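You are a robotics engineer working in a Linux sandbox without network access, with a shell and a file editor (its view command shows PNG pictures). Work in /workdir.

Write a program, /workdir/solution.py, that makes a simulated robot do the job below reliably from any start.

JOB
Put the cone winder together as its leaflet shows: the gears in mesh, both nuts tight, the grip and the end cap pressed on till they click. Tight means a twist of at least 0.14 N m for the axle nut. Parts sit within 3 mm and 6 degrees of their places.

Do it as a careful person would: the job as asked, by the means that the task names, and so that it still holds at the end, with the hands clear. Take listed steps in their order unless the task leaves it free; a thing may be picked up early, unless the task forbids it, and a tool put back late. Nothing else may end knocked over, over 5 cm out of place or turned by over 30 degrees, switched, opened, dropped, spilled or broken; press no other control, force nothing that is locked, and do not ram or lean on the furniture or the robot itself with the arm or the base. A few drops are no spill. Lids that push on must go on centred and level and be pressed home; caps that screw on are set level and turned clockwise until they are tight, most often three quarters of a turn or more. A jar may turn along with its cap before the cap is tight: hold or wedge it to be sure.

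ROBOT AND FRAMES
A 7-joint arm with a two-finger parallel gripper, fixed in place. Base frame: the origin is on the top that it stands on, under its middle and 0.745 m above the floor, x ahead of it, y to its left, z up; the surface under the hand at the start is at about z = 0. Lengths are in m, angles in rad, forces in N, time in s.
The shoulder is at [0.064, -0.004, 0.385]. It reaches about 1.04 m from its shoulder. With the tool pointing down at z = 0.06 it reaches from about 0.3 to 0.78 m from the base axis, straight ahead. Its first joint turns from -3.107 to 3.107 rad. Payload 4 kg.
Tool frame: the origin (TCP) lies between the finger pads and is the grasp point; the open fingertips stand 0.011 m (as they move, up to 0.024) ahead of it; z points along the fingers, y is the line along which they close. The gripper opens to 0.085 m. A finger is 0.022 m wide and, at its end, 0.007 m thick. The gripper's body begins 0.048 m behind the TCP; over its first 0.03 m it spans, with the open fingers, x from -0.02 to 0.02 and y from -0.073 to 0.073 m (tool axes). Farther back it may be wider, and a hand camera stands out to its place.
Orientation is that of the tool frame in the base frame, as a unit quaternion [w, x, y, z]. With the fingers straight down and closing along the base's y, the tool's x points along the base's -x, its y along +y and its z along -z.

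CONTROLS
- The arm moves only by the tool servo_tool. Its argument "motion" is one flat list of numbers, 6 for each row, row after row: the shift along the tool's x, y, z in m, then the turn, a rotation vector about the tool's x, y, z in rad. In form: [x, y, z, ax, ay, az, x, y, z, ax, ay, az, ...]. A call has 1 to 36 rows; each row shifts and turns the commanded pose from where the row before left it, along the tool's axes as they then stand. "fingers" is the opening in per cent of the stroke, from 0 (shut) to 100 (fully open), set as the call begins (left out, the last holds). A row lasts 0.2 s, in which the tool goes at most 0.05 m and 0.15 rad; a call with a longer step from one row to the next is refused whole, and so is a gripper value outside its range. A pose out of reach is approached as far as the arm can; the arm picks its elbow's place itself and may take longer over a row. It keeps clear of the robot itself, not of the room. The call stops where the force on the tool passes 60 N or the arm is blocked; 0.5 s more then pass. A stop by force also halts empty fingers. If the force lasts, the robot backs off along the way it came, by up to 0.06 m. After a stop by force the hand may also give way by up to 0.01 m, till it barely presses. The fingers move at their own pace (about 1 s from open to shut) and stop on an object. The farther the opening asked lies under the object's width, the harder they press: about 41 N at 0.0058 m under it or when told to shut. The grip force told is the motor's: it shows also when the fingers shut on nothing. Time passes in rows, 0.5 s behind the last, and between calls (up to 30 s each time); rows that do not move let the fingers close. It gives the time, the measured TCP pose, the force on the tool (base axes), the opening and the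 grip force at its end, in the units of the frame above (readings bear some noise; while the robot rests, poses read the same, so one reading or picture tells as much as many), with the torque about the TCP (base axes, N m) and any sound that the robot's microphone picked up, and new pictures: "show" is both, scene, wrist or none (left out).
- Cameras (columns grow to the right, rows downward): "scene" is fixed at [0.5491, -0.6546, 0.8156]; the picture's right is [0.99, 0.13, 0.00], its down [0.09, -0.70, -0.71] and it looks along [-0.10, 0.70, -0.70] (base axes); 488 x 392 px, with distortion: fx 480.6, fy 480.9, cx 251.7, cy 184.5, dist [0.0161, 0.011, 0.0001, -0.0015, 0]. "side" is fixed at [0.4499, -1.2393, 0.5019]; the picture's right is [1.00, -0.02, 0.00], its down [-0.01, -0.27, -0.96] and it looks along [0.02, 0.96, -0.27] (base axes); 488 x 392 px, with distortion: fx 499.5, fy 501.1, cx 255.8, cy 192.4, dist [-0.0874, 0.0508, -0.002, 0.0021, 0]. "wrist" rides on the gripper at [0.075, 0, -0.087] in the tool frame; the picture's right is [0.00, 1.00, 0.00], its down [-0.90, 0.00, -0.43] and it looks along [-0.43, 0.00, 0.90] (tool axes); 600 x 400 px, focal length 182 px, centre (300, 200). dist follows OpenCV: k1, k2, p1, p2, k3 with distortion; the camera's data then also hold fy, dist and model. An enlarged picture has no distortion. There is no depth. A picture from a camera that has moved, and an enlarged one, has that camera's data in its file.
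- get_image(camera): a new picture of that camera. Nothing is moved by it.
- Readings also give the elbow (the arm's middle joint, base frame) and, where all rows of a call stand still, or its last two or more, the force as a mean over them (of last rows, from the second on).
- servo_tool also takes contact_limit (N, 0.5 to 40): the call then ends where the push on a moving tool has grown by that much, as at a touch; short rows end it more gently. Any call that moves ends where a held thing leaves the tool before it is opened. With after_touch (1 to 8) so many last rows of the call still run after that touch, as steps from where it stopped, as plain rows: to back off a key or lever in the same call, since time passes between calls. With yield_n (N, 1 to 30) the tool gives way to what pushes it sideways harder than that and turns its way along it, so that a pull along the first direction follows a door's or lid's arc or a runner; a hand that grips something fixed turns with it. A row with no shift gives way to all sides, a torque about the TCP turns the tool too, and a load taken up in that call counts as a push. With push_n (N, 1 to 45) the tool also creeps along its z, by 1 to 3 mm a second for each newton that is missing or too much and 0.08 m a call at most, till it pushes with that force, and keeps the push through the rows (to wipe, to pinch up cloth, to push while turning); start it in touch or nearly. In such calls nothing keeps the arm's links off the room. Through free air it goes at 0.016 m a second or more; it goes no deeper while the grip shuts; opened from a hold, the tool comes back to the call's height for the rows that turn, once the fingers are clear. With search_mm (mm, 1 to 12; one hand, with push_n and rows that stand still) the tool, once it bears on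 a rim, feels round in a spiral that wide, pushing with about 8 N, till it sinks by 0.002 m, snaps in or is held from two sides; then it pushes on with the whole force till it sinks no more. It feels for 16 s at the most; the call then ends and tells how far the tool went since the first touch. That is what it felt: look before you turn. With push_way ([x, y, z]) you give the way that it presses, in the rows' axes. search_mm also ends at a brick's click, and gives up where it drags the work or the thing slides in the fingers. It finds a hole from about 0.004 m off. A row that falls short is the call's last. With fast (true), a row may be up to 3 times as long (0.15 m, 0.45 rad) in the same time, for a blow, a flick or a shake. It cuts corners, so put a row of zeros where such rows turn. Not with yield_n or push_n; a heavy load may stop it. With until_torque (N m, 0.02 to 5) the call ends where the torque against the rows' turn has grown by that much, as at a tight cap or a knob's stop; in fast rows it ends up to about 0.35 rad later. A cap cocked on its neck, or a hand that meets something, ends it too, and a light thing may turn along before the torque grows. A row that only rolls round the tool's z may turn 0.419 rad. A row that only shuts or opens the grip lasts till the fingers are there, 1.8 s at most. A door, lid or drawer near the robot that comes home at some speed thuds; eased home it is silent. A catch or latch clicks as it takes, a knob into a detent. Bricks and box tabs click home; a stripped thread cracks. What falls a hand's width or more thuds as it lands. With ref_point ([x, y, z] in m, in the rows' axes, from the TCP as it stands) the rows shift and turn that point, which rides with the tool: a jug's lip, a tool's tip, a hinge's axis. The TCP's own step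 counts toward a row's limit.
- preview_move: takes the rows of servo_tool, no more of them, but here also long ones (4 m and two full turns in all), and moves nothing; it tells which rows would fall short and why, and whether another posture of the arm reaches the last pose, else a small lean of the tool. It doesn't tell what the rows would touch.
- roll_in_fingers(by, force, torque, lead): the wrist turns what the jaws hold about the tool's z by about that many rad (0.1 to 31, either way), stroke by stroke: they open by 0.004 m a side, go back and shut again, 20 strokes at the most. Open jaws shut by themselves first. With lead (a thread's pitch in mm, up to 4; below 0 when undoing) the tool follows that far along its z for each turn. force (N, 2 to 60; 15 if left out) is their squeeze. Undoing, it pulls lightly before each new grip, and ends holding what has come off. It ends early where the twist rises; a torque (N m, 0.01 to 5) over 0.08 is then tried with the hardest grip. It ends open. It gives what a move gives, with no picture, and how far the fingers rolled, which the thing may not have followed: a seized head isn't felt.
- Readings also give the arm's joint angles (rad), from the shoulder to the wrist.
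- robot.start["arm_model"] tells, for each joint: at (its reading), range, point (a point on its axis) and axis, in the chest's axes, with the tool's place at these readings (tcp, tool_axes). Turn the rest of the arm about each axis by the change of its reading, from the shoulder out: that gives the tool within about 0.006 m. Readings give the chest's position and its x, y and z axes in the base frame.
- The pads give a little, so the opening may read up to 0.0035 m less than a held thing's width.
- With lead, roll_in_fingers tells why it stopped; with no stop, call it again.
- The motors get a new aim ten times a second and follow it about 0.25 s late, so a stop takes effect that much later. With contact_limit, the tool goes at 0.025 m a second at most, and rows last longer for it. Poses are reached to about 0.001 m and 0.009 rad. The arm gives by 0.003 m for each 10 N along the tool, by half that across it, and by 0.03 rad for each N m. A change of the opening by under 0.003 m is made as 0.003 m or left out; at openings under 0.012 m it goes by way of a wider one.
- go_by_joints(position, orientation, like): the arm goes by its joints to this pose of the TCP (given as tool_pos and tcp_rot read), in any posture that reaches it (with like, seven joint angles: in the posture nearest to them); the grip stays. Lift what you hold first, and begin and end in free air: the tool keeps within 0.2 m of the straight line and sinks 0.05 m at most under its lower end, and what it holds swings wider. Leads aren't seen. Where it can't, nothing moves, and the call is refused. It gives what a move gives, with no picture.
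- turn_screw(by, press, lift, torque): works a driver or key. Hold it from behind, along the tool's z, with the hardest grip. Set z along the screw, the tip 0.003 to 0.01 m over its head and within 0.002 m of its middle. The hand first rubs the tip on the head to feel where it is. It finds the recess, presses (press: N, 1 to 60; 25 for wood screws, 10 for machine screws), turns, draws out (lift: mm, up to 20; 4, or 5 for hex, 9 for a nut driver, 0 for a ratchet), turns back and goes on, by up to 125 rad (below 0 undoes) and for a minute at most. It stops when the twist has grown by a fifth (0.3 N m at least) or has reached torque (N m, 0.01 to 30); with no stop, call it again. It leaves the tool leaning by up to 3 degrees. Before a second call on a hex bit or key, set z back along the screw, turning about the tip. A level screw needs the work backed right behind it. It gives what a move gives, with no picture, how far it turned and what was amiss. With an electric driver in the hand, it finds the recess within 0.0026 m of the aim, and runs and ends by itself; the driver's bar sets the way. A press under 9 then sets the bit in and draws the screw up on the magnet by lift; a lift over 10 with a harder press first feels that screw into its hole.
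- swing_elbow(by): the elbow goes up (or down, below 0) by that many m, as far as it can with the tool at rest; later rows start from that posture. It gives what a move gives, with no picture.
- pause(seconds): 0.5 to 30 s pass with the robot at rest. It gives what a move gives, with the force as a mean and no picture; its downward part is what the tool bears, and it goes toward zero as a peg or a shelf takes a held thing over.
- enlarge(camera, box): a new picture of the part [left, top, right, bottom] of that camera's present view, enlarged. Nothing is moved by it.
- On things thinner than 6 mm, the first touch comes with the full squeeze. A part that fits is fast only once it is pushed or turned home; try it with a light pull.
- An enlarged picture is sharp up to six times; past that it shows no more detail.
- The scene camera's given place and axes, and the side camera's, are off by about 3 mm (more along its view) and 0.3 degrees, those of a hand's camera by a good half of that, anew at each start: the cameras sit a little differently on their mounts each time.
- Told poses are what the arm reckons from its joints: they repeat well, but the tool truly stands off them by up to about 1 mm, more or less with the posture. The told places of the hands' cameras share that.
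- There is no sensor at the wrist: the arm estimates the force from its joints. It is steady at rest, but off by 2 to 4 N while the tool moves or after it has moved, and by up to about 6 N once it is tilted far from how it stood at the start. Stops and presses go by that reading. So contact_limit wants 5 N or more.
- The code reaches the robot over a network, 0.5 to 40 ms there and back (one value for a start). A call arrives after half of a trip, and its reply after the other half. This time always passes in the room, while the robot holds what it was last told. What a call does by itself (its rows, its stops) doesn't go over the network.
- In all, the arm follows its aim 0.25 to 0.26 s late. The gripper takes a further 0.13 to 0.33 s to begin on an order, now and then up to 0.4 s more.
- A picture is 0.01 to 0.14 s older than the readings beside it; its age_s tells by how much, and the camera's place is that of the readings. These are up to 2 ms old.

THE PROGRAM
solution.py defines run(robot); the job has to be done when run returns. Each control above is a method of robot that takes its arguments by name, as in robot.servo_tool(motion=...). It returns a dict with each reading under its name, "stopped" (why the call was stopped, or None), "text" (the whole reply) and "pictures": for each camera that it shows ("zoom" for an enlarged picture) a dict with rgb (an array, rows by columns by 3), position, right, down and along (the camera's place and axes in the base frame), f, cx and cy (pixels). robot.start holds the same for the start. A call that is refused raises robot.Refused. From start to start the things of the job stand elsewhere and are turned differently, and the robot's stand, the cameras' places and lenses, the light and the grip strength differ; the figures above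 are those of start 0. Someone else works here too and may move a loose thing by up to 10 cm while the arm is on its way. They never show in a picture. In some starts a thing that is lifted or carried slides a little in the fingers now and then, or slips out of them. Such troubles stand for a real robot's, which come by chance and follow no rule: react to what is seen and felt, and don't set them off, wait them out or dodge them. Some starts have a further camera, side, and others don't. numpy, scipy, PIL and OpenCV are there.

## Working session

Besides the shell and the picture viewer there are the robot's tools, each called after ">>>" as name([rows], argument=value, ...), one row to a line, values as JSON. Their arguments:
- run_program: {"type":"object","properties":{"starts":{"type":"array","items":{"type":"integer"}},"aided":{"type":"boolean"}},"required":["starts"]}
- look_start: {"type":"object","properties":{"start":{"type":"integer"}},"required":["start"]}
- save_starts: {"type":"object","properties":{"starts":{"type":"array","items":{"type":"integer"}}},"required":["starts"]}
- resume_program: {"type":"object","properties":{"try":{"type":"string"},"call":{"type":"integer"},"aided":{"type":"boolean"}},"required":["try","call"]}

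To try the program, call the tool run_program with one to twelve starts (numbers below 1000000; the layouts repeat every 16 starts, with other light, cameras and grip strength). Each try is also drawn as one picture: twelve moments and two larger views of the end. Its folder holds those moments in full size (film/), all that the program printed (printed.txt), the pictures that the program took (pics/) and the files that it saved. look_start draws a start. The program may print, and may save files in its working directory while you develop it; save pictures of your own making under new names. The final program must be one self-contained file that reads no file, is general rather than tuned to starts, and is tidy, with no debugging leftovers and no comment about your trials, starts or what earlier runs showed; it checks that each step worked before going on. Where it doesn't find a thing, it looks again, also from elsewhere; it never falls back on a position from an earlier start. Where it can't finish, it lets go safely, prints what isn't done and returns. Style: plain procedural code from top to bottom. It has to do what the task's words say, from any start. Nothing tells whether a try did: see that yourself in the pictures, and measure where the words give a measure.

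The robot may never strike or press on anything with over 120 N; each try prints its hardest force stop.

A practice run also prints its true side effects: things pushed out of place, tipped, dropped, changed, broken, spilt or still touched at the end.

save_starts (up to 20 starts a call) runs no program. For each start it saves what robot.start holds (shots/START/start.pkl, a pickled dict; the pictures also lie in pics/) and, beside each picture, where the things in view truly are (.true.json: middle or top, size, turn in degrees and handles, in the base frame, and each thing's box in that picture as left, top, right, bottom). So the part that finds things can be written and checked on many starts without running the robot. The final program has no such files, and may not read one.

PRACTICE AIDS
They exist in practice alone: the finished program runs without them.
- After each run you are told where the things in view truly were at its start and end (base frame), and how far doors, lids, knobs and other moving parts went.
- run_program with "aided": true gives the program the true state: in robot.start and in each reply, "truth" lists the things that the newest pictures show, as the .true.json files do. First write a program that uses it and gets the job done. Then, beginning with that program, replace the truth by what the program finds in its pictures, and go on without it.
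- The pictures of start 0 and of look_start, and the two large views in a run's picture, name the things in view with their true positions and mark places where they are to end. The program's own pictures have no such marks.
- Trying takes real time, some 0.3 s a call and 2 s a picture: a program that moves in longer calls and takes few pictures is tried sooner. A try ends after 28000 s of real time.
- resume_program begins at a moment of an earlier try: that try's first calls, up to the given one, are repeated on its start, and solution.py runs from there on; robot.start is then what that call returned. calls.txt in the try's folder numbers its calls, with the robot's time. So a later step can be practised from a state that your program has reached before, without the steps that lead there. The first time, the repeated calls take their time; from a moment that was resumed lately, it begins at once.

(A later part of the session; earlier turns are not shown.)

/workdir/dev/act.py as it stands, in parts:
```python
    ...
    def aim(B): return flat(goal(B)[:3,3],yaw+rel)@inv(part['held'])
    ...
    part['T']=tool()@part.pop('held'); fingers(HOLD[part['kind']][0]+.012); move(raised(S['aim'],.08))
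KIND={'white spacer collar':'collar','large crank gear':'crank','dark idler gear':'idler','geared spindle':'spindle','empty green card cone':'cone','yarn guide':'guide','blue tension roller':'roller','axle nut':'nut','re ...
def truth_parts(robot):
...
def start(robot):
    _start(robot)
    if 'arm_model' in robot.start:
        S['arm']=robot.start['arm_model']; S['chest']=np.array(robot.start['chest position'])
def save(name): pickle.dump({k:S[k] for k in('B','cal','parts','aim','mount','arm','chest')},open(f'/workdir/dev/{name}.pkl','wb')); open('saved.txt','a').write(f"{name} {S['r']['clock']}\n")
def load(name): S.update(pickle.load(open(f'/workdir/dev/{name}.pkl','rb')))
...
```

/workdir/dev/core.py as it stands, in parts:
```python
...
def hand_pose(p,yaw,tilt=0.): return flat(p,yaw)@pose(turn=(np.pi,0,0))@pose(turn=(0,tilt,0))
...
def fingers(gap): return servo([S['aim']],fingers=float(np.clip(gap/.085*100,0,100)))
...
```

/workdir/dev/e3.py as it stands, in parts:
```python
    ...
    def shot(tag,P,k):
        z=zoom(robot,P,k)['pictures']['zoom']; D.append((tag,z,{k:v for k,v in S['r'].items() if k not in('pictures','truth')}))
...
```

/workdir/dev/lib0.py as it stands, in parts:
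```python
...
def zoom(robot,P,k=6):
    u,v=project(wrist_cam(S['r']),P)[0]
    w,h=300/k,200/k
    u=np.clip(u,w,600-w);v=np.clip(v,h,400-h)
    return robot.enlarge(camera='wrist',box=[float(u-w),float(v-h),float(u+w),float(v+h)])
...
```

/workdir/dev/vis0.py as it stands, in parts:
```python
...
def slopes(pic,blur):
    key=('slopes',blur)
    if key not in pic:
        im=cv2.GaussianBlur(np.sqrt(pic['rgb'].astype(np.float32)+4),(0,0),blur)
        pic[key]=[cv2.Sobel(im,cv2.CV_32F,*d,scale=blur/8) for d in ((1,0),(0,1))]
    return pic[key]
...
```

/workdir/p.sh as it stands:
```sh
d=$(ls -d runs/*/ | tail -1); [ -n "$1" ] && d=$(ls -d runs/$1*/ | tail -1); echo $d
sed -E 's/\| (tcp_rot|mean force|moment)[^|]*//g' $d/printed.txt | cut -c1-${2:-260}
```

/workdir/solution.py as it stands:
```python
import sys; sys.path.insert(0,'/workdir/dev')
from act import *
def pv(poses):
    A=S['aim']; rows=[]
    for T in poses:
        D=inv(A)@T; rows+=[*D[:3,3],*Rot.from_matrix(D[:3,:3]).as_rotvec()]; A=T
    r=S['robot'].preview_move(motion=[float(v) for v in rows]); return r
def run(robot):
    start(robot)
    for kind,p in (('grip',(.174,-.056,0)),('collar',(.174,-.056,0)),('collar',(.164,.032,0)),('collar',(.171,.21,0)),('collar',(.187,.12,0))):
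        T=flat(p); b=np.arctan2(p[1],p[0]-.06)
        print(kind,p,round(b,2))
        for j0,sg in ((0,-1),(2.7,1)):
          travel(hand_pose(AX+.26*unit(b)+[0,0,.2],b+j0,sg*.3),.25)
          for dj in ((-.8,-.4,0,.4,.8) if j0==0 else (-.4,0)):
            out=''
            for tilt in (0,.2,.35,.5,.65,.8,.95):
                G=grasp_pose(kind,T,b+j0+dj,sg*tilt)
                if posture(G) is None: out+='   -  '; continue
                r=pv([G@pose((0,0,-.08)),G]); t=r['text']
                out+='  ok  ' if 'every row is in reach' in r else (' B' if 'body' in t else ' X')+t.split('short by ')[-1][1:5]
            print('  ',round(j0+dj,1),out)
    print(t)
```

```bash
mkdir -p /workdir/src; cd /workdir; cat > src/10_geometry.py <<'E'
"""Puts the cone winder together as its leaflet shows.

The hand camera finds the base board and the loose parts by matching the outlines of
their models to its pictures. Each part is then picked up, measured in the fingers and
lowered on to its pin, and every step is checked by feel and by sight.

Poses are 4 x 4 matrices in the base frame. A part's own origin is the middle of its
underside; the board's is its middle at table height, with y towards the leaflet.
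"""
from types import SimpleNamespace

import cv2
import numpy as np
from numpy.linalg import inv, norm
from scipy.optimize import least_squares
from scipy.spatial import cKDTree
from scipy.spatial.transform import Rotation

MM = 0.001
PI = np.pi

# What the program knows at present about the robot and the things on the table.
now = SimpleNamespace()


# ---------------------------------------------------------------- poses

def pose(place=(0, 0, 0), turn=(0, 0, 0)):
    T = np.eye(4)
    T[:3, :3] = cv2.Rodrigues(np.array(turn, float))[0]
    T[:3, 3] = place
    return T


def level(place=(0, 0, 0), yaw=0.0):
    return pose(place, (0, 0, yaw))


def spun(T, angle):
    return T @ level(yaw=angle)


def raised(T, height):
    return pose((0, 0, height)) @ T


def apply(T, points):
    return np.asarray(points) @ T[:3, :3].T + T[:3, 3]


def turn_of(T):
    return Rotation.from_matrix(T[:3, :3]).as_rotvec()


def yaw_of(T):
    """The bearing of a pose's x axis, read from its y axis, which stays level in a tilt."""
    return np.arctan2(-T[0, 1], T[1, 1])


def lean_of(T):
    return np.arccos(np.clip(T[2, 2], -1, 1))


def apart(A, B):
    return norm(A[:2, 3] - B[:2, 3])


def heading(angle):
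    return np.array([np.cos(angle), np.sin(angle), 0.0])


def wrap(angle, period=2 * PI):
    return (angle + period / 2) % period - period / 2


# ---------------------------------------------------------------- shapes (drawn in mm)

def lathe(profile, at=(0, 0), sides=32):
    """A turned shape, as rings of points, from a list of (radius, height)."""
    a = np.arange(sides) * 2 * PI / sides
    rings = [np.c_[at[0] + r * np.cos(a), at[1] + r * np.sin(a), 0 * a + z] for r, z in profile]
    return np.array(rings) * MM


def prism(corners, foot, top):
    rim = np.array(corners, float)
    core = rim.mean(0) + (rim - rim.mean(0)) * 0.01
    rings = ((core, foot), (rim, foot), (rim, top), (core, top))
    return np.array([np.c_[ring, np.full(len(rim), z)] for ring, z in rings]) * MM


def block(x, y, foot, top, at=(0, 0)):
    return prism(np.array([(-x, -y), (x, -y), (x, y), (-x, y)]) + at, foot, top)


def gear(teeth, top):
    pitch = 1.6 * teeth
    flank = [(pitch - 3.55, 2.4), (pitch - 0.2, 2.25), (pitch + 3.05, 0.85)]
    tooth = [(r, -half) for r, half in flank] + flank[::-1]
    angles = np.arange(teeth) * 2 * PI / teeth
    return prism([r * heading(a + half / r)[:2] for a in angles for r, half in tooth], 0, top)


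def stepped_pin(at, shoulder, top):
    return lathe([(4, 18), (4, shoulder - 0.6), (3.4, shoulder), (3, shoulder),
                  (3, top - 1), (2, top), (0.1, top)], at, 24)


def solid(*shapes, spacing=1.5 * MM):
    """A model for matching: its faces, and points along its edges with the faces beside them."""
    quads, normals, edges = [], [], []
    for V in shapes:
        W = np.roll(V, -1, 1)
        Q = np.stack([V[:-1], W[:-1], W[1:], V[1:]], 2)
        N = np.cross(Q[:, :, 2] - Q[:, :, 0], Q[:, :, 3] - Q[:, :, 1])
        N /= norm(N, axis=-1, keepdims=True) + 1e-15
        quads.append(Q.reshape(-1, 4, 3))
        normals.append(N.reshape(-1, 3))
        edges.append(np.stack([V[1:-1], W[1:-1], N[:-1], N[1:]], 2).reshape(-1, 4, 3))
        edges.append(np.stack([V[:-1], V[1:], np.roll(N, 1, 1), N], 2).reshape(-1, 4, 3))
    E = np.concatenate(edges)
    E = E[np.sum(E[:, 2] * E[:, 3], 1) < 0.99999]
    length = norm(E[:, 1] - E[:, 0], axis=1)
    count = np.maximum(1, np.round(length / spacing)).astype(int)
    share = np.concatenate([(np.arange(n) + 0.5) / n for n in count])[:, None]
    E, length, count = (np.repeat(v, count, 0) for v in (E, length, count))
    return SimpleNamespace(
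        quads=np.concatenate(quads), normals=np.concatenate(normals),
        points=E[:, 0] + share * (E[:, 1] - E[:, 0]), along=(E[:, 1] - E[:, 0]) / length[:, None],
        faces=E[:, 2:], length=length / count, crease=np.sum(E[:, 2] * E[:, 3], 1) < 0.8)


def skin(*shapes, spacing=4 * MM):
    """Points spread over the surface of shapes, for measuring clearances."""
    points = []
    for V in shapes:
        W = np.roll(V, -1, 1)
        for a, b, c, d in np.stack([V[:-1], W[:-1], V[1:], W[1:]], 2).reshape(-1, 4, 3):
            u = np.linspace(0, 1, 2 + int(max(norm(b - a), norm(d - c)) / spacing))[:, None, None]
            v = np.linspace(0, 1, 2 + int(norm(c - a) / spacing))[:, None]
            points.append(((a + (b - a) * u) * (1 - v) + (c + (d - c) * u) * v).reshape(-1, 3))
    points = np.concatenate(points)
    return points[np.unique(np.round(points / spacing), axis=0, return_index=True)[1]]

E
cat > src/20_kit.py <<'E'

# ---------------------------------------------------------------- the kit

AXLE_1, AXLE_2, AXLE_3 = (-88, 0), (-7.4, 0), (44.2, 0)
ROLLER_PIN, DOWELS, CRANK_PIN = (112, -30), (112, 27), (-37, 0)

PINS = [stepped_pin(AXLE_1, 53.5, 64.3), stepped_pin(AXLE_2, 53.5, 64.3),
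        lathe([(4, 18), (4, 65.6), (2.8, 66.8), (0.1, 66.8)], AXLE_3, 24),
        stepped_pin(ROLLER_PIN, 43.2, 51.7)]
PINS += [lathe([(3, 18), (3, 29.5), (2, 30.5), (0.1, 30.5)], np.add(DOWELS, (0, y)), 24)
         for y in (-11, 11)]
SCREWS = [lathe([(4.5, 17), (4.5, 17.6), (3.5, 18.6), (0.1, 18.6)], (x, y), 24)
          for x in (-138.2, 138.2) for y in (-48.15, 48.15)]
BOARD_MODEL = solid(*PINS, *SCREWS)
BOARD_SKIN = skin(block(150, 60, 0, 18), *PINS)

# The leaflet leans back from its foot edge, which is its origin.
LEAFLET = apply(pose(turn=(-0.471, 0, 0)), block(210, 0.5, 0, 297))
LEAFLET_MODEL = solid(LEAFLET, spacing=5 * MM)
LEAFLET_SKIN = skin(LEAFLET, spacing=6 * MM)

PIN_ON_CRANK = lathe([(4, 12), (4, 35), (3, 36), (0.1, 36)], CRANK_PIN, 24)
PIN_ON_CRANK_MODEL = solid(PIN_ON_CRANK)
GUIDE_EYE = apply(pose((0, 0, 0.0963), (0, PI / 2, 0)), lathe(
    [(7.85 + 2.67 * np.cos(a), 2.67 * np.sin(a)) for a in np.linspace(-PI, PI, 13)], sides=24))


def kind_of(name, shapes, width, reach, repeats=0, squeeze=7):
    """A kind of part. The fingertips go down to `reach` mm above its underside, where it is
    `width` mm wide. Its outline `repeats` so often in a full turn (0: it is round)."""
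    points = skin(*shapes)
    return SimpleNamespace(
        name=name, model=solid(*shapes), skin=points, width=width * MM, reach=reach * MM,
        repeats=repeats, squeeze=squeeze * MM, height=max(s[..., 2].max() for s in shapes),
        radius=norm(points[:, :2], axis=1).max())


COLLAR = kind_of("collar", [
    lathe([(0.1, 0), (10, 0), (10, 9.5), (9.5, 10), (4.25, 10), (4.25, 1)])], 20, 2.5)
CRANK = kind_of("crank gear", [
    gear(32, 12), lathe([(15, 12), (15, 24), (4.2, 24), (4.2, 12)]), PIN_ON_CRANK], 30, 14, 32)
IDLER = kind_of("idler gear", [
    gear(18, 12), lathe([(12, 12), (12, 24), (4.25, 24), (4.25, 12)])], 24, 14, 18)
NUT = kind_of("nut", [
    lathe([(0.1, 0), (7, 0), (7, 4.5), (11, 4.5), (11, 12.4), (10.4, 13), (3.2, 13), (3.2, 1)])],
    22, 3.5)
GRIP = kind_of("grip", [
    lathe([(0.1, 0), (8.3, 0), (8.3, 24), (11.2, 35.5), (11.2, 38), (10.4, 44), (9.2, 46.7),
           (6.8, 48), (0.1, 48)])], 23, 20)
SPINDLE = kind_of("spindle", [
    gear(14, 14), lathe([(0.1, 15.6), (27.2, 15.6), (27.2, 19.2), (22.6, 19.2), (12.75, 94.7),
                         (8.1, 99.2), (0.1, 99.2)])], 34.6, 60, 14)
ROLLER = kind_of("roller", [
    lathe([(0.1, 0), (13, 0), (13, 7.2), (9.2, 9.5), (9.2, 14.5), (13, 16.8), (13, 23.2),
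           (12.2, 24), (4.15, 24), (4.15, 1)])], 26, 3)
CAP = kind_of("end cap", [
    lathe([(0.1, 0), (9, 0), (9, 11), (8.55, 12.05), (7.5, 12.5), (0.1, 12.5)])], 18, 2.5)
GUIDE = kind_of("yarn guide", [
    block(10.9, 19.8, 0, 16.2), block(6.8, 6.7, 16.2, 86.8), GUIDE_EYE,
    *(lathe([(3.5, 16.22), (3.4, 16.22), (3.4, 15)], (0, y), 16) for y in (-11, 11))], 13.6, 45, 2)
CONE = kind_of("cone", [
    lathe([(0.1, 0), (25.4, 0), (10.5, 110.3), (8.4, 110.3), (10.4, 95)])], 29, 80, squeeze=3)
KIT = [COLLAR, COLLAR, COLLAR, CRANK, IDLER, NUT, NUT, GRIP, SPINDLE, ROLLER, CAP, GUIDE, CONE]

E
cat > src/30_match.py <<'E'

# ---------------------------------------------------------------- matching models to pictures

def pixels(picture, points):
    seen = apply(inv(picture.T), points)
    return seen[..., :2] / np.maximum(seen[..., 2:], 1e-3) * picture.f + picture.centre


def inside(picture, uv, margin):
    return (uv > margin).all(-1) & (uv < np.array(picture.rgb.shape[1::-1]) - 1 - margin).all(-1)


def sample(image, uv):
    uv = uv.astype(np.float32)
    return cv2.remap(image, uv[..., 0], uv[..., 1], cv2.INTER_LINEAR)


def hidden(model, eye, points):
    """Which points the model hides from the eye; all in the model's own frame."""
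    height = np.sum((eye - model.quads[:, 0]) * model.normals, 1)
    front = height > 0
    quads, rays = model.quads[front] - eye, points - eye
    sides = np.cross(quads, np.roll(quads, -1, 1))
    hit = rays @ model.normals[front].T + height[front] < -0.3 * MM
    for k in range(4):
        hit &= rays @ sides[:, k].T <= 0
    return hit.any(1)


def outline(model, T, picture, covers=()):
    """The edge points of a model at pose T that a picture shows: where they are on the model
    and in the picture, their normals there, and the length in pixels that each stands for."""
    eye = picture.T[:3, 3]
    own_eye = apply(inv(T), eye)
    facing = np.einsum("ijk,ik->ij", model.faces, own_eye - model.points) > 0
    i = np.flatnonzero((facing[:, 0] != facing[:, 1]) | (facing[:, 0] & model.crease))
    i = i[inside(picture, pixels(picture, apply(T, model.points[i])), 3)]
    for cover, U in [*picture.fingers, *covers, (model, T)]:
        i = i[~hidden(cover, apply(inv(U), eye), apply(inv(U) @ T, model.points[i]))]
    points = model.points[i]
    uv = pixels(picture, apply(T, points))
    step = (pixels(picture, apply(T, points + 1e-4 * model.along[i])) - uv) * 1e4
    scale = norm(step, axis=1) + 1e-9
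    return SimpleNamespace(points=points, uv=uv, weight=scale * model.length[i],
                           normal=np.c_[-step[:, 1], step[:, 0]] / scale[:, None])


def contrast(picture, uv, normal, blur):
    """How steeply the picture changes at uv (edge points by trials), across and along the edge."""
    if blur not in picture.slopes:
        image = cv2.GaussianBlur(np.sqrt(picture.rgb.astype(np.float32) + 4), (0, 0), blur)
        picture.slopes[blur] = [cv2.Sobel(image, cv2.CV_32F, *way, scale=blur / 8)
                                for way in ((1, 0), (0, 1))]
    gx, gy = (sample(slope, uv) for slope in picture.slopes[blur])
    nx, ny = normal.T[:, :, None, None].astype(np.float32)
    return norm(gx * nx + gy * ny, axis=-1), norm(gy * nx - gx * ny, axis=-1)


def best_shift(picture, edge, reach, step=2.0, blur=1.5):
    """The best agreement (up to 1) of an outline with the picture's edges within `reach`
    pixels, and the shift that gives it."""
    if len(edge.uv) < 8:
        return 0.0, np.zeros(2)
    some = slice(None, None, len(edge.uv) // (150 if reach else 2000) + 1)
    steps = np.arange(-reach, reach + 0.1, step)
    shifts = np.stack(np.meshgrid(steps, steps), -1).reshape(-1, 2)
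    across, along = contrast(picture, edge.uv[some, None] + shifts, edge.normal[some], blur)
    agreement = (across ** 2 - along ** 2) / (across ** 2 + along ** 2 + 0.12 ** 2)
    score = np.average(agreement * (0.6 + 0.4 * across / (across + 0.6)), 0, edge.weight[some])
    return score.max(), shifts[np.argmax(score)]


def match_score(model, T, picture, covers=()):
    return best_shift(picture, outline(model, T, picture, covers), 0, blur=1.2)[0]


def nearest_edges(picture, uv, normal, reach):
    """The nearest edge along each normal, in pixels, and how far it can be trusted."""
    steps = np.arange(-reach - 0.5, reach + 0.6, 0.5)
    across, along = contrast(picture, uv[:, None] + steps[:, None] * normal[:, None], normal, 1.0)
    before, here, after = across[:, :-2], across[:, 1:-1], across[:, 2:]
    peak = (here >= before) & (here > after) & (here > 1.5 * along[:, 1:-1])
    merit = peak * here / (here + 0.25) * np.exp(-(steps[1:-1] / reach) ** 2)
    best = np.arange(len(uv)), np.argmax(merit, 1)
    a, b, c = before[best], here[best], after[best]
    offset = steps[1:-1][best[1]] + 0.25 * np.clip((a - c) / (a - 2 * b + c - 1e-9), -1, 1)
    return offset, (merit[best] > 0) * b ** 2 / (b ** 2 + 0.15 ** 2)


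def fit(model, T, pictures, spread, covers=(), search=0, reaches=(5, 3, 2.5), frame=None):
    """Draws a model's pose T to the edges in the pictures. `spread` tells how far it may be off
    along and about the axes of `frame`; six more numbers do the same for the camera's mount.
    Returns the pose, its score and the correction of the mount."""
    frame = pose(T[:3, 3]) if frame is None else frame
    spread = np.r_[spread, np.zeros(12 - len(spread))]
    free = np.eye(12)[spread > 0] * spread

    def corrected(x):
        change = x @ free
        moved = frame @ pose(change[:3], change[3:6]) @ inv(frame) @ T
        return moved, pose(change[6:9], change[9:])

    def as_seen(x):
        moved, mount = corrected(x)
        return [p.eye @ inv(p.eye @ mount) @ moved for p in pictures]

    def misfit(x):
        misses = np.concatenate([
            trust * np.sum((pixels(picture, apply(U, edge.points)) - edge.uv) * edge.normal, 1)
            for picture, U, (edge, trust) in zip(pictures, as_seen(x), found)])
        soft = np.sign(misses) * reach / 3 * np.sqrt(np.log1p((misses * 3 / reach) ** 2))
        return np.r_[soft, 2 * x]

    x = np.zeros(len(free))
    for reach in reaches:
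        found = []
        for picture, U in zip(pictures, as_seen(x)):
            edge, trust = outline(model, U, picture, covers), 0.0
            if len(edge.uv) >= 8:
                if search:
                    edge.uv = edge.uv + best_shift(picture, edge, search)[1]
                offset, trust = nearest_edges(picture, edge.uv, edge.normal, reach)
                edge.uv = edge.uv + offset[:, None] * edge.normal
            found.append((edge, np.sqrt(trust * np.minimum(edge.weight, 6) / 6)))
        x, search = least_squares(misfit, x, max_nfev=10, method="lm").x, 0
    score = np.mean([match_score(model, U, p, covers) for p, U in zip(pictures, as_seen(x))])
    moved, mount = corrected(x)
    return moved, score, mount

E
python3 - <<'E'
import json,glob
from PIL import Image
for g in sorted(glob.glob('/workdir/runs/015_start10/pics/*zoom.json'))[:14]:
    j=json.load(open(g)); print(Image.open(g[:-4]+'png').size,j['f'],j['cx'],j['cy'])
import pickle
r=pickle.load(open('/workdir/shots/0/start.pkl','rb')); print(r['arm_model']); print(list(r))
E
```

```text
(488, 392) 551.2 251.0 184.3
(600, 400) 305.7 301.8 279.0
(600, 400) 612.2 455.7 151.7
(600, 400) 539.0 93.9 306.4
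(600, 400) 516.3 388.3 351.3
(600, 400) 666.2 191.0 38.0
(600, 400) 547.0 153.4 288.5
(600, 400) 626.6 506.6 118.6
(600, 400) 643.5 229.3 82.2
(600, 400) 489.3 407.2 404.8
(600, 400) 1094.1 309.6 200.3
(600, 400) 1094.1 307.2 24.0
(600, 400) 1094.1 306.0 306.4
(600, 400) 1094.6 302.4 20.0
{'at': [0.74526, 0.39375, -0.12636, 1.70728, 0.05585, 1.04353, 2.25147], 'range': [[-3.05433, 3.05433], [-2.19911, 2.19911], [-3.05433, 3.05433], [0.03491, 2.53073], [-3.05433, 3.05433], [-2.04204, 2.04204], [-3.05433, 3.05433]], 'point': [[0.06, 0.0, -0.1283], [0.0636, -0.004, 0.0], [0.1273, 0.0461, 0.1943], [0.1818, 0.105, 0.3889], [0.2903, 0.2492, 0.2844], [0.3478, 0.3204, 0.2312], [0.3477, 0.3206, 0.0637]], 'axis': [[0.0, 0.0, 1.0], [-0.6782, 0.7349, 0.0], [-0.282, -0.2602, -0.9235], [-0.7583, 0.6502, 0.0483], [-0.544, -0.6718, 0.5027], [-0.7771, 0.6293, 0.0001], [-0.0003, -0.0005, 1.0]], 'slides': [False, False, False, False, False, False, False], 'tcp': [0.3478, 0.3207, -0.0783], 'tool_axes': [[-1.0, 0.0, -0.0003], [0.0, 1.0, 0.0005], [0.0003, 0.0005, -1.0]]}
['stopped', 'text', 'clock', 'tool_pos', 'tcp_rot', 'wrist_force', 'moment', 'finger_gap', 'gripper_force', 'joint angles', 'elbow', 'chest position', 'chest axes', 'pictures', 'arm_model']
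```

```bash
cd /workdir; python3 - <<'E'
s=open('src/10_geometry.py').read()
s=s.replace('''def heading(angle):''','''def hand_pose(place, yaw, tilt=0.0):
    """The fingers down, the camera's side towards `yaw`, tilted about the line they close along."""
    return level(place, yaw) @ pose(turn=(PI, 0, 0)) @ pose(turn=(0, tilt, 0))


def heading(angle):''')
open('src/10_geometry.py','w').write(s)
E
cat > src/40_arm.py <<'E'

# ---------------------------------------------------------------- the arm

SHOULDER = np.array([0.06, 0.0, 0.385])
UPPER_ARM, FOREARM, WRIST_TO_TCP = 0.4208, 0.3143, 0.3095
FULL_GAP = 0.085


def tool():
    w, x, y, z = now.reading["tcp_rot"]
    return pose(now.reading["tool_pos"], Rotation.from_quat([x, y, z, w]).as_rotvec())


def bearing_of(point):
    return np.arctan2(point[1] - SHOULDER[1], point[0] - SHOULDER[0])


def fingertip(gap):
    """How far the fingertips stand ahead of the TCP at an opening."""
    return np.sqrt(0.0571 ** 2 - (gap / 2 - 0.005) ** 2) - 0.0325


def hand_skin(gap):
    """Points on the fingers, the gripper, the camera and the wrist, in the tool frame."""
    tip, half = fingertip(gap), gap / 2
    rib = np.array([(0.011, half, tip), (0.011, half + 0.007, tip), (0.011, half + 0.013, tip - 0.007),
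                    (0.014, half + 0.014, tip - 0.037), (0.015, half + 0.033, tip - 0.045),
                    (0.02, 0.066 + gap / 12, -0.07), (0.02, 0.06 + gap / 6, -0.09)])
    rib = np.concatenate([np.linspace(a, b, 2 + int(norm(b - a) / 0.005)) for a, b in zip(rib, rib[1:])])
    points = [rib * (x, y, 1) for x in (-1, -0.5, 0, 0.5, 1) for y in (-1, 1)]
    for back, front, side, z in ((0.04, 0.097, 0.015, -0.08), (-0.055, -0.03, 0.02, -0.08),
                                 (-0.02, 0.02, 0.03, -0.048), (0.03, 0.075, 0.048, -0.137)):
        points.append([(x, y, z) for x in np.arange(back, front + 0.004, 0.007)
                       for y in np.linspace(-side, side, 7)])
    for radius, z in ((0.04, -0.1), (0.047, -0.15), (0.047, -0.2), (0.05, -0.25), (0.06, -0.3)):
        points.append([radius * heading(a) + (0, 0, z) for a in np.arange(0, 2 * PI, 0.3)])
    return np.concatenate(points)


def forward(joints):
    """The tool's pose and the arm's Jacobian at these joint angles."""
    arm = now.robot.start["arm_model"]
    T, axes = pose(now.robot.start["chest position"]), []
    for angle, point, axis in zip(np.subtract(joints, arm["at"]), arm["point"], arm["axis"]):
        axes.append((apply(T, point), T[:3, :3] @ axis))
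        T = T @ pose(point, np.multiply(axis, angle)) @ pose(np.negative(point))
    end = pose(arm["tcp"])
    end[:3, :3] = np.transpose(arm["tool_axes"])
    T = T @ end
    points, axes = np.array(axes).transpose(1, 0, 2)
    return T, np.c_[np.cross(axes, T[:3, 3] - points), axes].T


def rough_posture(T):
    """Joint angles for T with the elbow straight over the arm's line; None if it is too near or far."""
    wrist = apply(T, (0, 0, -WRIST_TO_TCP)) - SHOULDER
    span, bearing = norm(wrist), np.arctan2(wrist[1], wrist[0])
    if not 0.25 < span < 0.73:
        return None
    shoulder = np.arccos(wrist[2] / span) - np.arccos(
        (UPPER_ARM ** 2 + span ** 2 - FOREARM ** 2) / (2 * UPPER_ARM * span))
    elbow = np.arccos((span ** 2 - UPPER_ARM ** 2 - FOREARM ** 2) / (2 * UPPER_ARM * FOREARM))
    pitch = np.arctan2(T[:3, 2] @ heading(bearing), T[2, 2]) % (2 * PI)
    roll = wrap(yaw_of(T) + PI - bearing)
    return np.array([bearing, shoulder, 0, elbow, 0, pitch - shoulder - elbow, roll])


def roughly_in_reach(T):
    joints = rough_posture(T)
    return joints is not None and 0.4 < joints[3] < 2.46 and abs(joints[6]) < 2.75


def posture(T):
    """Joint angles that reach T without flipping the wrist; None if there are none."""
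    joints = rough_posture(T)
    for _ in range(0 if joints is None else 12):
        U, J = forward(joints)
        miss = np.r_[T[:3, 3] - U[:3, 3], turn_of(T @ inv(U))]
        if np.abs(miss).max() < 1e-3:
            return joints if np.all(np.abs(joints) < (3, 2.1, 1.2, 2.52, 1.5, 2, 3.03)) else None
        joints = joints + J.T @ np.linalg.solve(J @ J.T + 1e-5 * np.eye(6), miss)
    return None


def rows_for(poses):
    steps = [inv(A) @ B for A, B in zip([now.aim, *poses], poses)]
    return [float(v) for step in steps for v in (*step[:3, 3], *turn_of(step))]


def servo(poses, **options):
    """Takes the tool through poses. True if it got to the last one."""
    for first in range(0, len(poses), 36):
        some = poses[first:first + 36]
        now.reading = now.robot.servo_tool(motion=rows_for(some), **options)
        now.aim = some[-1]
        if now.reading["stopped"] or "push_n" in options or norm((tool() - now.aim)[:3, 3]) > 0.004:
            now.aim = tool()
            return False
    return True


def line_to(T, step):
    shift, turn = (T - now.aim)[:3, 3], turn_of(inv(now.aim) @ T)
    count = max(1, int(np.ceil(max(norm(shift) / step, norm(turn) / 0.12))))
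    return [pose(shift * t) @ now.aim @ pose(turn=turn * t) for t in np.arange(1, count + 1) / count]


def move(T, step=0.03):
    return servo(line_to(T, step) + [T])


def feel_to(T, limit=8):
    """Goes slowly to T, or until the tool touches something. True if it got there."""
    if servo(line_to(T, 0.004) + [T], contact_limit=limit):
        return True
    now.aim[:3, :3] = T[:3, :3]
    return False


def would_reach(*poses):
    return "every row is in reach" in now.robot.preview_move(motion=rows_for(poses))["text"]


def set_fingers(gap):
    servo([now.aim], fingers=float(np.clip(gap / FULL_GAP * 100, 0, 100)))


def hop(T, joints):
    """Goes by the joints to T, in the given posture."""
    x, y, z, w = Rotation.from_matrix(T[:3, :3]).as_quat()
    try:
        now.reading = now.robot.go_by_joints(
            position=T[:3, 3].tolist(), orientation=[w, x, y, z], like=joints.tolist())
    except now.robot.Refused:
        return move(T)
    now.aim = tool() if now.reading["stopped"] else T
    return not now.reading["stopped"]


def obstacles(but=None):
    """Everything known that the hand must keep clear of."""
    points = [apply(part.T, part.kind.skin) for part in now.parts
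              if part is not but and part is not now.held]
    points += [apply(T, shape) for T, shape in now.fixtures]
    return cKDTree(np.concatenate([np.zeros((1, 3)), *points]))


def clearance(tree, points, enough):
    return min(enough, tree.query(points, distance_upper_bound=enough)[0].min())


def travel(T):
    """Goes up, across and down to T, as low as is clear of everything. True if it got there."""
    start, tree = now.aim, obstacles()
    body = hand_skin(now.reading["finger_gap"])
    if now.held:
        body = np.r_[body, apply(now.grasp, now.held.kind.skin[::3])]
    for height in np.arange(0.14, 0.46, 0.02):
        ends = [raised(U, max(0, height - U[2, 3])) for U in (start, T)]
        first, last = (posture(U) for U in ends)
        if last is None:
            continue
        first = np.array(now.reading["joint angles"]) if first is None else first
        count = 2 + int(np.max(np.abs(last - first) / ((0.03,) * 6 + (0.15,))))
        path = [(forward(joints)[0], joints) for joints in np.linspace(first, last, count)]
        swept = np.concatenate([apply(U, body) for U, _ in path])
        if swept[:, 2].min() > now.headroom and clearance(tree, swept, 0.02) >= 0.02:
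            break
    else:
        return False
    if ends[0][2, 3] > start[2, 3] and not move(ends[0]):
        return False
    return all(hop(*leg) for leg in [*path[25:-5:25], (ends[1], last)]) and move(T)

E
cat > src/50_camera.py <<'E'

# ---------------------------------------------------------------- the cameras

def picture_from(shot):
    T = pose(shot["position"])
    T[:3, :3] = np.transpose([shot["right"], shot["down"], shot["along"]])
    return SimpleNamespace(T=T, f=shot["f"], centre=np.array([shot["cx"], shot["cy"]]) - 0.5,
                           rgb=shot["rgb"], slopes={}, fingers=[])


def snap(point, span):
    """An enlarged picture from the hand camera that shows `span` m around a point."""
    whole, hand = picture_from(now.robot.start["pictures"]["wrist"]), tool()
    whole.T = hand @ now.mount
    size = np.array(whole.rgb.shape[1::-1])
    half = size / 2 * np.clip(span / norm(point - whole.T[:3, 3]) * whole.f / size[1], 1 / 6, 1)
    middle = np.clip(pixels(whole, point), half, size - half)
    reply = now.robot.enlarge(camera="wrist", box=[*map(float, np.r_[middle - half, middle + half])])
    picture = picture_from(reply["pictures"]["zoom"])
    picture.T[:3, 3] -= now.camera_error[:3, 3]
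    picture.T[:3, :3] = now.camera_error[:3, :3].T @ picture.T[:3, :3]
    picture.eye = whole.T @ now.mount_error
    picture.T = picture.eye @ inv(whole.T) @ picture.T
    gap = now.reading["finger_gap"] / MM
    tip = fingertip(gap * MM) / MM
    blocks = [block(12.5, 9, tip - 60, tip + 1.2, (0, side * (gap / 2 + 8.2))) for side in (-1, 1)]
    picture.hand, picture.fingers = hand, [(solid(*blocks, spacing=1), hand)]
    return picture


def ground(centre, half, step, height=0.0):
    """A square grid of points at one height, rows along y."""
    marks = np.arange(-half, half, step)
    x, y = np.meshgrid(centre[0] + marks, centre[1] + marks)
    return np.stack([x, y, 0 * x + height], -1)


def in_view(picture, points):
    """Which points lie in the picture and, for the hand camera, ahead of the fingers."""
    seen = inside(picture, pixels(picture, points), 1)
    if picture.fingers:
        rays = (points - picture.eye[:3, 3]) @ picture.hand[:3, :3]
        seen &= rays[..., 0] > -0.55 * rays[..., 2]
    return seen


def look_down(point, height=0.32, turn=0.0):
    """Takes the hand camera over a point, or as near to that as the arm reaches."""
    bearing = bearing_of(point)
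    reach = np.clip(norm((point - SHOULDER)[:2]) - 0.04 * np.cos(turn), 0.26, 0.62)
    place = SHOULDER * (1, 1, 0) + reach * heading(bearing) + (0, 0, height)
    return travel(hand_pose(place, bearing + turn))

E
cat > src/60_board.py <<'E'

# ---------------------------------------------------------------- finding the board

def board_guesses(picture, centre, half, step):
    """Where a picture shows an evenly warm-coloured slab of the board's size, best first."""
    points = ground(centre, half, step, 0.018)
    seen = in_view(picture, points)
    rgb = sample(picture.rgb, pixels(picture, points) * seen[..., None]).astype(np.float32) + 6
    warmth = np.clip(np.log(rgb[..., 0] ** 2 / rgb[..., 1] / rgb[..., 2]), 0, 1.5)
    warmth = np.where(seen, warmth, 0.5).astype(np.float32)
    patch, scores = ground((0, 0), 0.19, step), []
    yaws = np.radians(np.arange(0, 180, 3))
    for yaw in yaws:
        x, y, _ = np.abs(apply(level(yaw=-yaw), patch)).transpose(2, 0, 1)
        slab = (x < 0.15) & (y < 0.06)
        rim = (x < 0.175) & (y < 0.085) & ~slab
        mean, square, around = (cv2.filter2D(image, -1, np.float32(mask / mask.sum()))
                                for image, mask in ((warmth, slab), (warmth ** 2, slab), (warmth, rim)))
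        scores.append(mean - around - np.sqrt(np.abs(square - mean ** 2)))
    best, yaw, guesses = np.max(scores, 0), yaws[np.argmax(scores, 0)], []
    while len(guesses) < 2 and best.max() > 0.1:
        cell = np.unravel_index(np.argmax(best), best.shape)
        guesses.append(level(points[cell] * (1, 1, 0), yaw[cell]))
        best[norm(points - points[cell], axis=-1) < 0.15] = 0
    return guesses


def measure_board(guess):
    """Pictures the board's pins with the hand turned four ways. That gives the board's pose and
    the errors of the hand camera's told place. None if it is not the board."""
    centre = guess[:3, 3]
    if not look_down(centre):
        return None
    guess = board_guesses(snap(centre, 0.45), centre, 0.25, 0.002)
    if not guess:
        return None
    board, hands, told, pictures = guess[0], [], [], []
    now.camera_error = now.mount_error = pose()
    for turn in (np.arange(4) - 1.5) * PI / 2:
        if not travel(hand_pose(raised(board, 0.17)[:3, 3], bearing_of(board[:3, 3]) + turn)):
            return None
        hands.append(tool())
        told.append(picture_from(now.robot.get_image(camera="wrist")["pictures"]["wrist"]).T)
        pictures += [snap(apply(board, (x, 0, 0.035)), 0.13) for x in (-0.08, 0.08)]

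    def average(poses):
        turn = Rotation.from_matrix([T[:3, :3] for T in poses]).mean().as_rotvec()
        return pose(np.mean([T[:3, 3] for T in poses], 0), turn)

    now.mount = average([inv(hand) @ camera for hand, camera in zip(hands, told)])
    error = average([camera @ inv(hand @ now.mount) for hand, camera in zip(hands, told)])
    error[:3, 3] = np.mean([(camera - hand @ now.mount)[:3, 3] for hand, camera in zip(hands, told)], 0)
    for picture in pictures:
        picture.T[:3, 3] -= error[:3, 3]
        picture.T[:3, :3] = error[:3, :3].T @ picture.T[:3, :3]
    spread = [0.01, 0.01, 0, 0, 0, 0.05]
    board = max((fit(BOARD_MODEL, spun(board, yaw), pictures, spread, search=40, reaches=(6,))
                 for yaw in (0, PI)), key=lambda found: found[1])[0]
    board = fit(BOARD_MODEL, board, pictures, spread, search=16, reaches=(6,))[0]
    board, score, mount_error = fit(BOARD_MODEL, board, pictures, spread + [0.002] * 3 + [0.003] * 3,
                                    search=16, reaches=(6, 4, 3, 2.5))
    if score < 0.35:
        return None
    now.camera_error, now.mount_error = error, mount_error
    return board


def find_board():
    """Looks for the board in the scene camera's picture, then with the hand camera all round."""
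    size = now.robot.start["pictures"]["scene"]["rgb"].shape
    for bearing in (None, 0.0, -0.9, 0.9, -1.8, 1.8):
        if bearing is None:
            reply = now.robot.enlarge(camera="scene", box=[0, 0, size[1], size[0]])
            picture = picture_from(reply["pictures"]["zoom"])
        elif look_down(SHOULDER + 0.42 * heading(bearing), 0.42):
            picture = snap(tool()[:3, 3] * (1, 1, 0), 2.0)
        else:
            continue
        for guess in board_guesses(picture, SHOULDER, 0.9, 0.005):
            if 0.3 < norm((guess[:3, 3] - SHOULDER)[:2]) < 0.72:
                board = measure_board(guess)
                if board is not None:
                    return board
    raise RuntimeError("the base board was not found")

E
cat > build.py <<'E'
"""python3 build.py final | dev NAME : builds /workdir/dev/lib.py from src and writes solution.py"""
import glob,sys,re
s=''.join(open(f).read() for f in sorted(glob.glob('/workdir/src/*.py')))
s=s.rstrip('\n')+'\n'
open('/workdir/dev/lib.py','w').write(s)
if len(sys.argv)>1 and sys.argv[1]=='final': open('/workdir/solution.py','w').write(s)
elif len(sys.argv)>2: open('/workdir/solution.py','w').write(f"import sys; sys.path.insert(0,'/workdir/dev')\nfrom {sys.argv[2]} import run\n")
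E
python3 build.py; cat > /tmp/a.py <<'E'
import sys,pickle,time; sys.path.insert(0,'/workdir/dev')
t=time.time()
from lib import *
print(time.time()-t,[len(k.skin) for k in KIT])
for s in range(16):
    r=pickle.load(open(f'/workdir/shots/{s}/start.pkl','rb')); t=time.time()
    print(s,[[(g[:2,3].round(3).tolist(),round(np.degrees(yaw_of(g)))) for g in board_guesses(picture_from(r['pictures'][c]),SHOULDER,.9,.005)] for c in ('scene','wrist')],round(time.time()-t,1))
E
python3 /tmp/a.py
```

```text
0.8730995655059814 [77, 77, 77, 1665, 678, 117, 117, 238, 1209, 265, 82, 605, 1053]
0 [[([0.465, -0.01], 135), ([-0.07, 0.16], 123)], [([0.46, -0.005], 135), ([0.065, -0.005], 90)]] 5.4
1 [[([0.49, 0.315], 0), ([0.77, -0.06], 63)], [([0.49, 0.305], 0), ([0.255, 0.04], 90)]] 4.6
2 [[([0.495, 0.32], 0), ([0.45, -0.185], 0)], [([0.49, 0.315], 0), ([0.235, 0.12], 90)]] 5.3
3 [[([0.3, -0.54], 90), ([-0.205, -0.39], 90)], [([0.31, -0.53], 96), ([-0.195, -0.22], 90)]] 5.1
4 [[([0.535, -0.085], 135), ([0.1, -0.37], 135)], [([0.53, -0.09], 135), ([0.025, -0.095], 90)]] 4.4
5 [[([0.31, -0.535], 90), ([0.29, 0.13], 0)], [([0.32, -0.53], 90), ([0.36, -0.9], 3)]] 4.7
6 [[([0.405, 0.315], 0), ([0.25, -0.195], 0)], [([0.395, 0.32], 0), ([0.245, -0.08], 90)]] 4.8
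7 [[([0.44, 0.31], 0), ([-0.21, -0.105], 156)], [([0.43, 0.325], 0), ([-0.105, 0.52], 90)]] 4.5
8 [[([0.32, -0.455], 90), ([0.89, -0.535], 45)], [([0.315, -0.435], 93), ([-0.255, -0.38], 90)]] 4.3
9 [[([0.445, 0.315], 0), ([0.475, -0.195], 0)], [([0.435, 0.32], 0), ([0.135, 0.09], 90)]] 4.9
10 [[([0.45, 0.315], 0), ([-0.72, -0.175], 168)], [([0.44, 0.305], 3), ([0.305, 0.045], 90)]] 6.2
11 [[([0.5, 0.31], 0), ([0.295, -0.2], 0)], [([0.48, 0.325], 0), ([0.64, -0.525], 144)]] 4.8
12 [[([0.44, 0.315], 0), ([0.455, -0.195], 0)], [([0.435, 0.325], 0), ([-0.065, 0.52], 90)]] 5.5
13 [[([0.395, 0.32], 0), ([-0.195, -0.195], 0)], [([0.39, 0.315], 0), ([0.255, -0.025], 90)]] 5.3
14 [[([0.53, -0.1], 135), ([-0.035, 0.875], 9)], [([0.48, -0.06], 132), ([0.2, 0.1], 36)]] 5.6
15 [[([0.44, 0.315], 0), ([-0.71, 0.585], 72)], [([0.44, 0.315], 0), ([0.26, 0.05], 90)]] 4.6
```

```bash
cd /workdir; python3 - <<'E'
s=open('src/60_board.py').read()
s=s.replace('''    centre = guess[:3, 3]
    if not look_down(centre):''','''    centre = guess[:3, 3]
    now.camera_error = now.mount_error = pose()
    if not look_down(centre):''')
s=s.replace('''    now.camera_error = now.mount_error = pose()
    for turn in''','''    now.headroom = OVER_PARTS
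    for turn in''')
s=s.replace('''        if bearing is None:
''','''        now.headroom = OVER_LEAFLETS
        if bearing is None:
''')
s=s.replace('''                board = measure_board(guess)
''','''                now.headroom = OVER_LEAFLETS
                board = measure_board(guess)
''')
open('src/60_board.py','w').write(s)
s=open('src/40_arm.py').read()
s=s.replace("FULL_GAP = 0.085\n","FULL_GAP = 0.085\nOVER_PARTS, OVER_LEAFLETS = 0.125, 0.29\n")
open('src/40_arm.py','w').write(s)
E
cat > dev/wrap.py <<'E'
import numpy as np, pickle, time, cv2, lib
from lib import *
from PIL import Image
NAMES={'white spacer collar':COLLAR,'large crank gear':CRANK,'dark idler gear':IDLER,'geared spindle':SPINDLE,'empty green card cone':CONE,'yarn guide':GUIDE,'blue tension roller':ROLLER,'axle nut':NUT,'red crank grip':GRIP,'black end cap':CAP}
def log(*a):
    with open('log.txt','a') as f: print(*a,file=f)
class Logged:
    def __init__(s,robot): s.r=robot; s.start=robot.start; s.Refused=robot.Refused; s.n=0; s.truth=robot.start.get('truth'); s.all=list(s.truth or [])
    def __getattr__(s,name):
        def call(**kw):
            show={k:(v if k not in('motion','position','orientation','like','box') else len(v)//6 if k=='motion' else '') for k,v in kw.items() if k not in('position','orientation','like','box')}
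            try: r=getattr(s.r,name)(**kw)
            except s.Refused as e: log('REFUSED',name,show,e); raise
            s.n+=1
            if r.get('truth') is not None: s.truth=r['truth']
            skip=('chest','elbow','joints','tcp_rot','mean force','moment')
            log(s.n,name,show,'' if name in('enlarge','get_image') else ' | '.join(l for l in r['text'].split('\n') if not l.startswith(skip)).replace('wrist_force','F').replace('finger_','').replace('gripper_force','grip').replace('joint angles','q').replace('tool_pos','p').replace('clock','t'))
            return r
        return call
def draw(pic,items,k=1):
    im=cv2.resize(pic.rgb,None,fx=k,fy=k,interpolation=cv2.INTER_CUBIC)
    for model,T,covers in items:
        for u in outline(model,T,pic,covers).uv: cv2.circle(im,tuple(int(round(v)) for v in ((u+.5)*k-.5)*8),5,(255,0,255),-1,cv2.LINE_AA,3)
    return im
count=[0]
def dump(im):
    count[0]+=1; Image.fromarray(im).save(f"dbg_{count[0]:03d}.jpg",quality=90); return count[0]
E
cat > dev/collect.py <<'E'
from wrap import *
def run(robot):
    robot=Logged(robot)
    now.robot=robot; now.reading=robot.start; now.aim=tool(); now.parts=[]; now.fixtures=[]; now.held=None
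    now.mount=inv(tool())@picture_from(robot.start['pictures']['wrist']).T
    B=find_board(); print('board',B[:3,3].round(4),np.degrees(yaw_of(B)).round(2),'mount',now.mount[:3,3].round(4),(now.mount_error[:3,3]*1e3).round(2),(turn_of(now.mount_error)*1e3).round(2),now.reading['clock'])
    now.headroom=OVER_LEAFLETS; out=[]; T={}
    for x,y in ((-.2,-.2),(0,-.2),(.2,-.2),(.2,.05),(0,.05),(-.2,.05)):
        P=apply(B,(x,y,0)); ok=look_down(P); out.append((P,snap(P,.36),robot.truth))
        if not ok: print('no look',x,y)
    pickle.dump((B,out),open('survey.pkl','wb'))
E
python3 build.py dev collect
```

```text
(no output)
```

>>> run_program(starts=[16,17], aided=true)

```text
start 16: the program ran to its end; ended at 66 s after 43 calls; force stops 0; side effects: none; picture: runs/022_start16/film.png
truly, at the start (base frame, m): white spacer collar middle [0.38, -0.091, 0.005], turned -36.0 degrees; white spacer collar middle [0.572, 0.012, 0.005], turned -102.0 degrees; white spacer collar middle [0.574, -0.189, 0.005], turned 50.0 degrees; large crank gear middle [0.302, 0.223, 0.018], turned 44.0 degrees; dark idler gear middle [0.387, 0.317, 0.012], turned 64.0 degrees; geared spindle middle [0.406, -0.177, 0.05], turned 29.0 degrees; empty green card cone middle [0.777, -0.055, 0.055], turned -144.0 degrees; yarn guide middle [0.678, -0.093, 0.053], turned 123.0 degrees; blue tension roller middle [0.6, -0.139, 0.012], turned -106.0 degrees; axle nut middle [0.486, -0.202, 0.007], turned -87.0 degrees; axle nut middle [0.31, -0.067, 0.007], turned -91.0 degrees; red crank grip middle [0.174, -0.056, 0.024], turned -151.0 degrees; black end cap middle [0.508, 0.064, 0.007], turned -5.0 degrees; cone winder leaflet middle [0.635, 0.162, 0.133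], turned -45.0 degrees; shaft lever middle [0.344, 0.363, 0.006], turned -45.0 degrees; shaft lever middle [0.313, 0.394, 0.006], turned -45.0 degrees
truly, at the end (base frame, m): white spacer collar middle [0.38, -0.091, 0.005], turned -36.0 degrees; white spacer collar middle [0.572, 0.012, 0.005], turned -102.0 degrees; white spacer collar middle [0.574, -0.189, 0.005], turned 50.0 degrees; large crank gear middle [0.302, 0.223, 0.018], turned 44.0 degrees; dark idler gear middle [0.387, 0.317, 0.012], turned 64.0 degrees; geared spindle middle [0.406, -0.177, 0.05], turned 29.0 degrees; empty green card cone middle [0.777, -0.055, 0.055], turned -144.0 degrees; yarn guide middle [0.678, -0.093, 0.053], turned 123.0 degrees; blue tension roller middle [0.6, -0.139, 0.012], turned -106.0 degrees; axle nut middle [0.486, -0.202, 0.007], turned -87.0 degrees; axle nut middle [0.31, -0.067, 0.007], turned -91.0 degrees; red crank grip middle [0.174, -0.056, 0.024], turned -151.0 degrees; black end cap middle [0.508, 0.064, 0.007], turned -5.0 degrees; shaft lever middle [0.344, 0.363, 0.006], turned -45.0 degrees; end rail middle [0.151, 0.325, 0.02], turned -45.0 degrees; cone winder leaflet middle [0.635, 0.162, 0.133], turned -45.0 degrees
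board [ 0.4625 -0.0105  0.    ] -44.81 mount [ 0.0751  0.     -0.0873] [-1.6   1.37 -0.81] [ 2.28 -0.01  0.19] 39.8

start 17: the program ran to its end; ended at 66 s after 44 calls; force stops 0; side effects: none; picture: runs/022_start17/film.png
truly, at the start (base frame, m): white spacer collar middle [0.398, 0.421, 0.005], turned -60.0 degrees; white spacer collar middle [0.669, 0.071, 0.005], turned 68.0 degrees; white spacer collar middle [0.703, 0.158, 0.005], turned -75.0 degrees; large crank gear middle [0.245, 0.305, 0.018], turned 0.0 degrees; dark idler gear middle [0.275, 0.407, 0.012], turned -88.0 degrees; geared spindle middle [0.697, 0.34, 0.05], turned -31.0 degrees; empty green card cone middle [0.679, 0.421, 0.055], turned -88.0 degrees; yarn guide middle [0.525, 0.404, 0.053], turned -19.0 degrees; blue tension roller middle [0.587, 0.156, 0.012], turned -151.0 degrees; axle nut middle [0.39, 0.124, 0.007], turned 11.0 degrees; axle nut middle [0.467, 0.419, 0.007], turned 154.0 degrees; red crank grip middle [0.33, 0.251, 0.024], turned -152.0 degrees; black end cap middle [0.648, 0.209, 0.007], turned 86.0 degrees; shaft lever middle [0.137, 0.5, 0.006], turned 0.0 degrees; shaft lever middle [0.093, 0.5, 0.006], turned 0.0 degrees; castle top middle [0.027, 0.405, 0.023], turned 0.0 degrees
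truly, at the end (base frame, m): white spacer collar middle [0.398, 0.421, 0.005], turned -60.0 degrees; white spacer collar middle [0.669, 0.071, 0.005], turned 68.0 degrees; white spacer collar middle [0.703, 0.158, 0.005], turned -75.0 degrees; large crank gear middle [0.245, 0.305, 0.018], turned 0.0 degrees; dark idler gear middle [0.275, 0.407, 0.012], turned -88.0 degrees; geared spindle middle [0.697, 0.34, 0.05], turned -31.0 degrees; empty green card cone middle [0.679, 0.421, 0.055], turned -88.0 degrees; yarn guide middle [0.525, 0.404, 0.053], turned -19.0 degrees; blue tension roller middle [0.587, 0.156, 0.012], turned -151.0 degrees; axle nut middle [0.39, 0.124, 0.007], turned 11.0 degrees; axle nut middle [0.467, 0.419, 0.007], turned 154.0 degrees; red crank grip middle [0.33, 0.251, 0.024], turned -152.0 degrees; black end cap middle [0.648, 0.209, 0.007], turned 86.0 degrees; shaft lever middle [0.137, 0.5, 0.006], turned 0.0 degrees; end rail middle [0.027, 0.337, 0.02], turned 0.0 degrees; end rail middle [0.027, 0.287, 0.02], turned 0.0 degrees
board [0.4846 0.3194 0.    ] 0.16 mount [ 0.0752  0.0001 -0.0872] [-0.85 -0.08  0.35] [0.03 0.22 0.15] 39.4
```

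```bash
cd /workdir; cat > /tmp/a.py <<'E'
import sys,pickle,time; sys.path.insert(0,'/workdir/dev')
from wrap import *
B,out=pickle.load(open('runs/022_start16/survey.pkl','rb'))
ims=[p.rgb for _,p,_ in out]; print([round(p.f) for _,p,_ in out])
Image.fromarray(np.vstack([np.hstack(ims[:3]),np.hstack(ims[3:])])).resize((1500,667)).save('/tmp/m.png')
E
python3 /tmp/a.py; grep -c . runs/022_start16/log.txt; grep -i -E "refus|stopped|out of" runs/022*/log.txt | cut -c1-200
```

```text
[512, 454, 455, 454, 454, 455]
43
```

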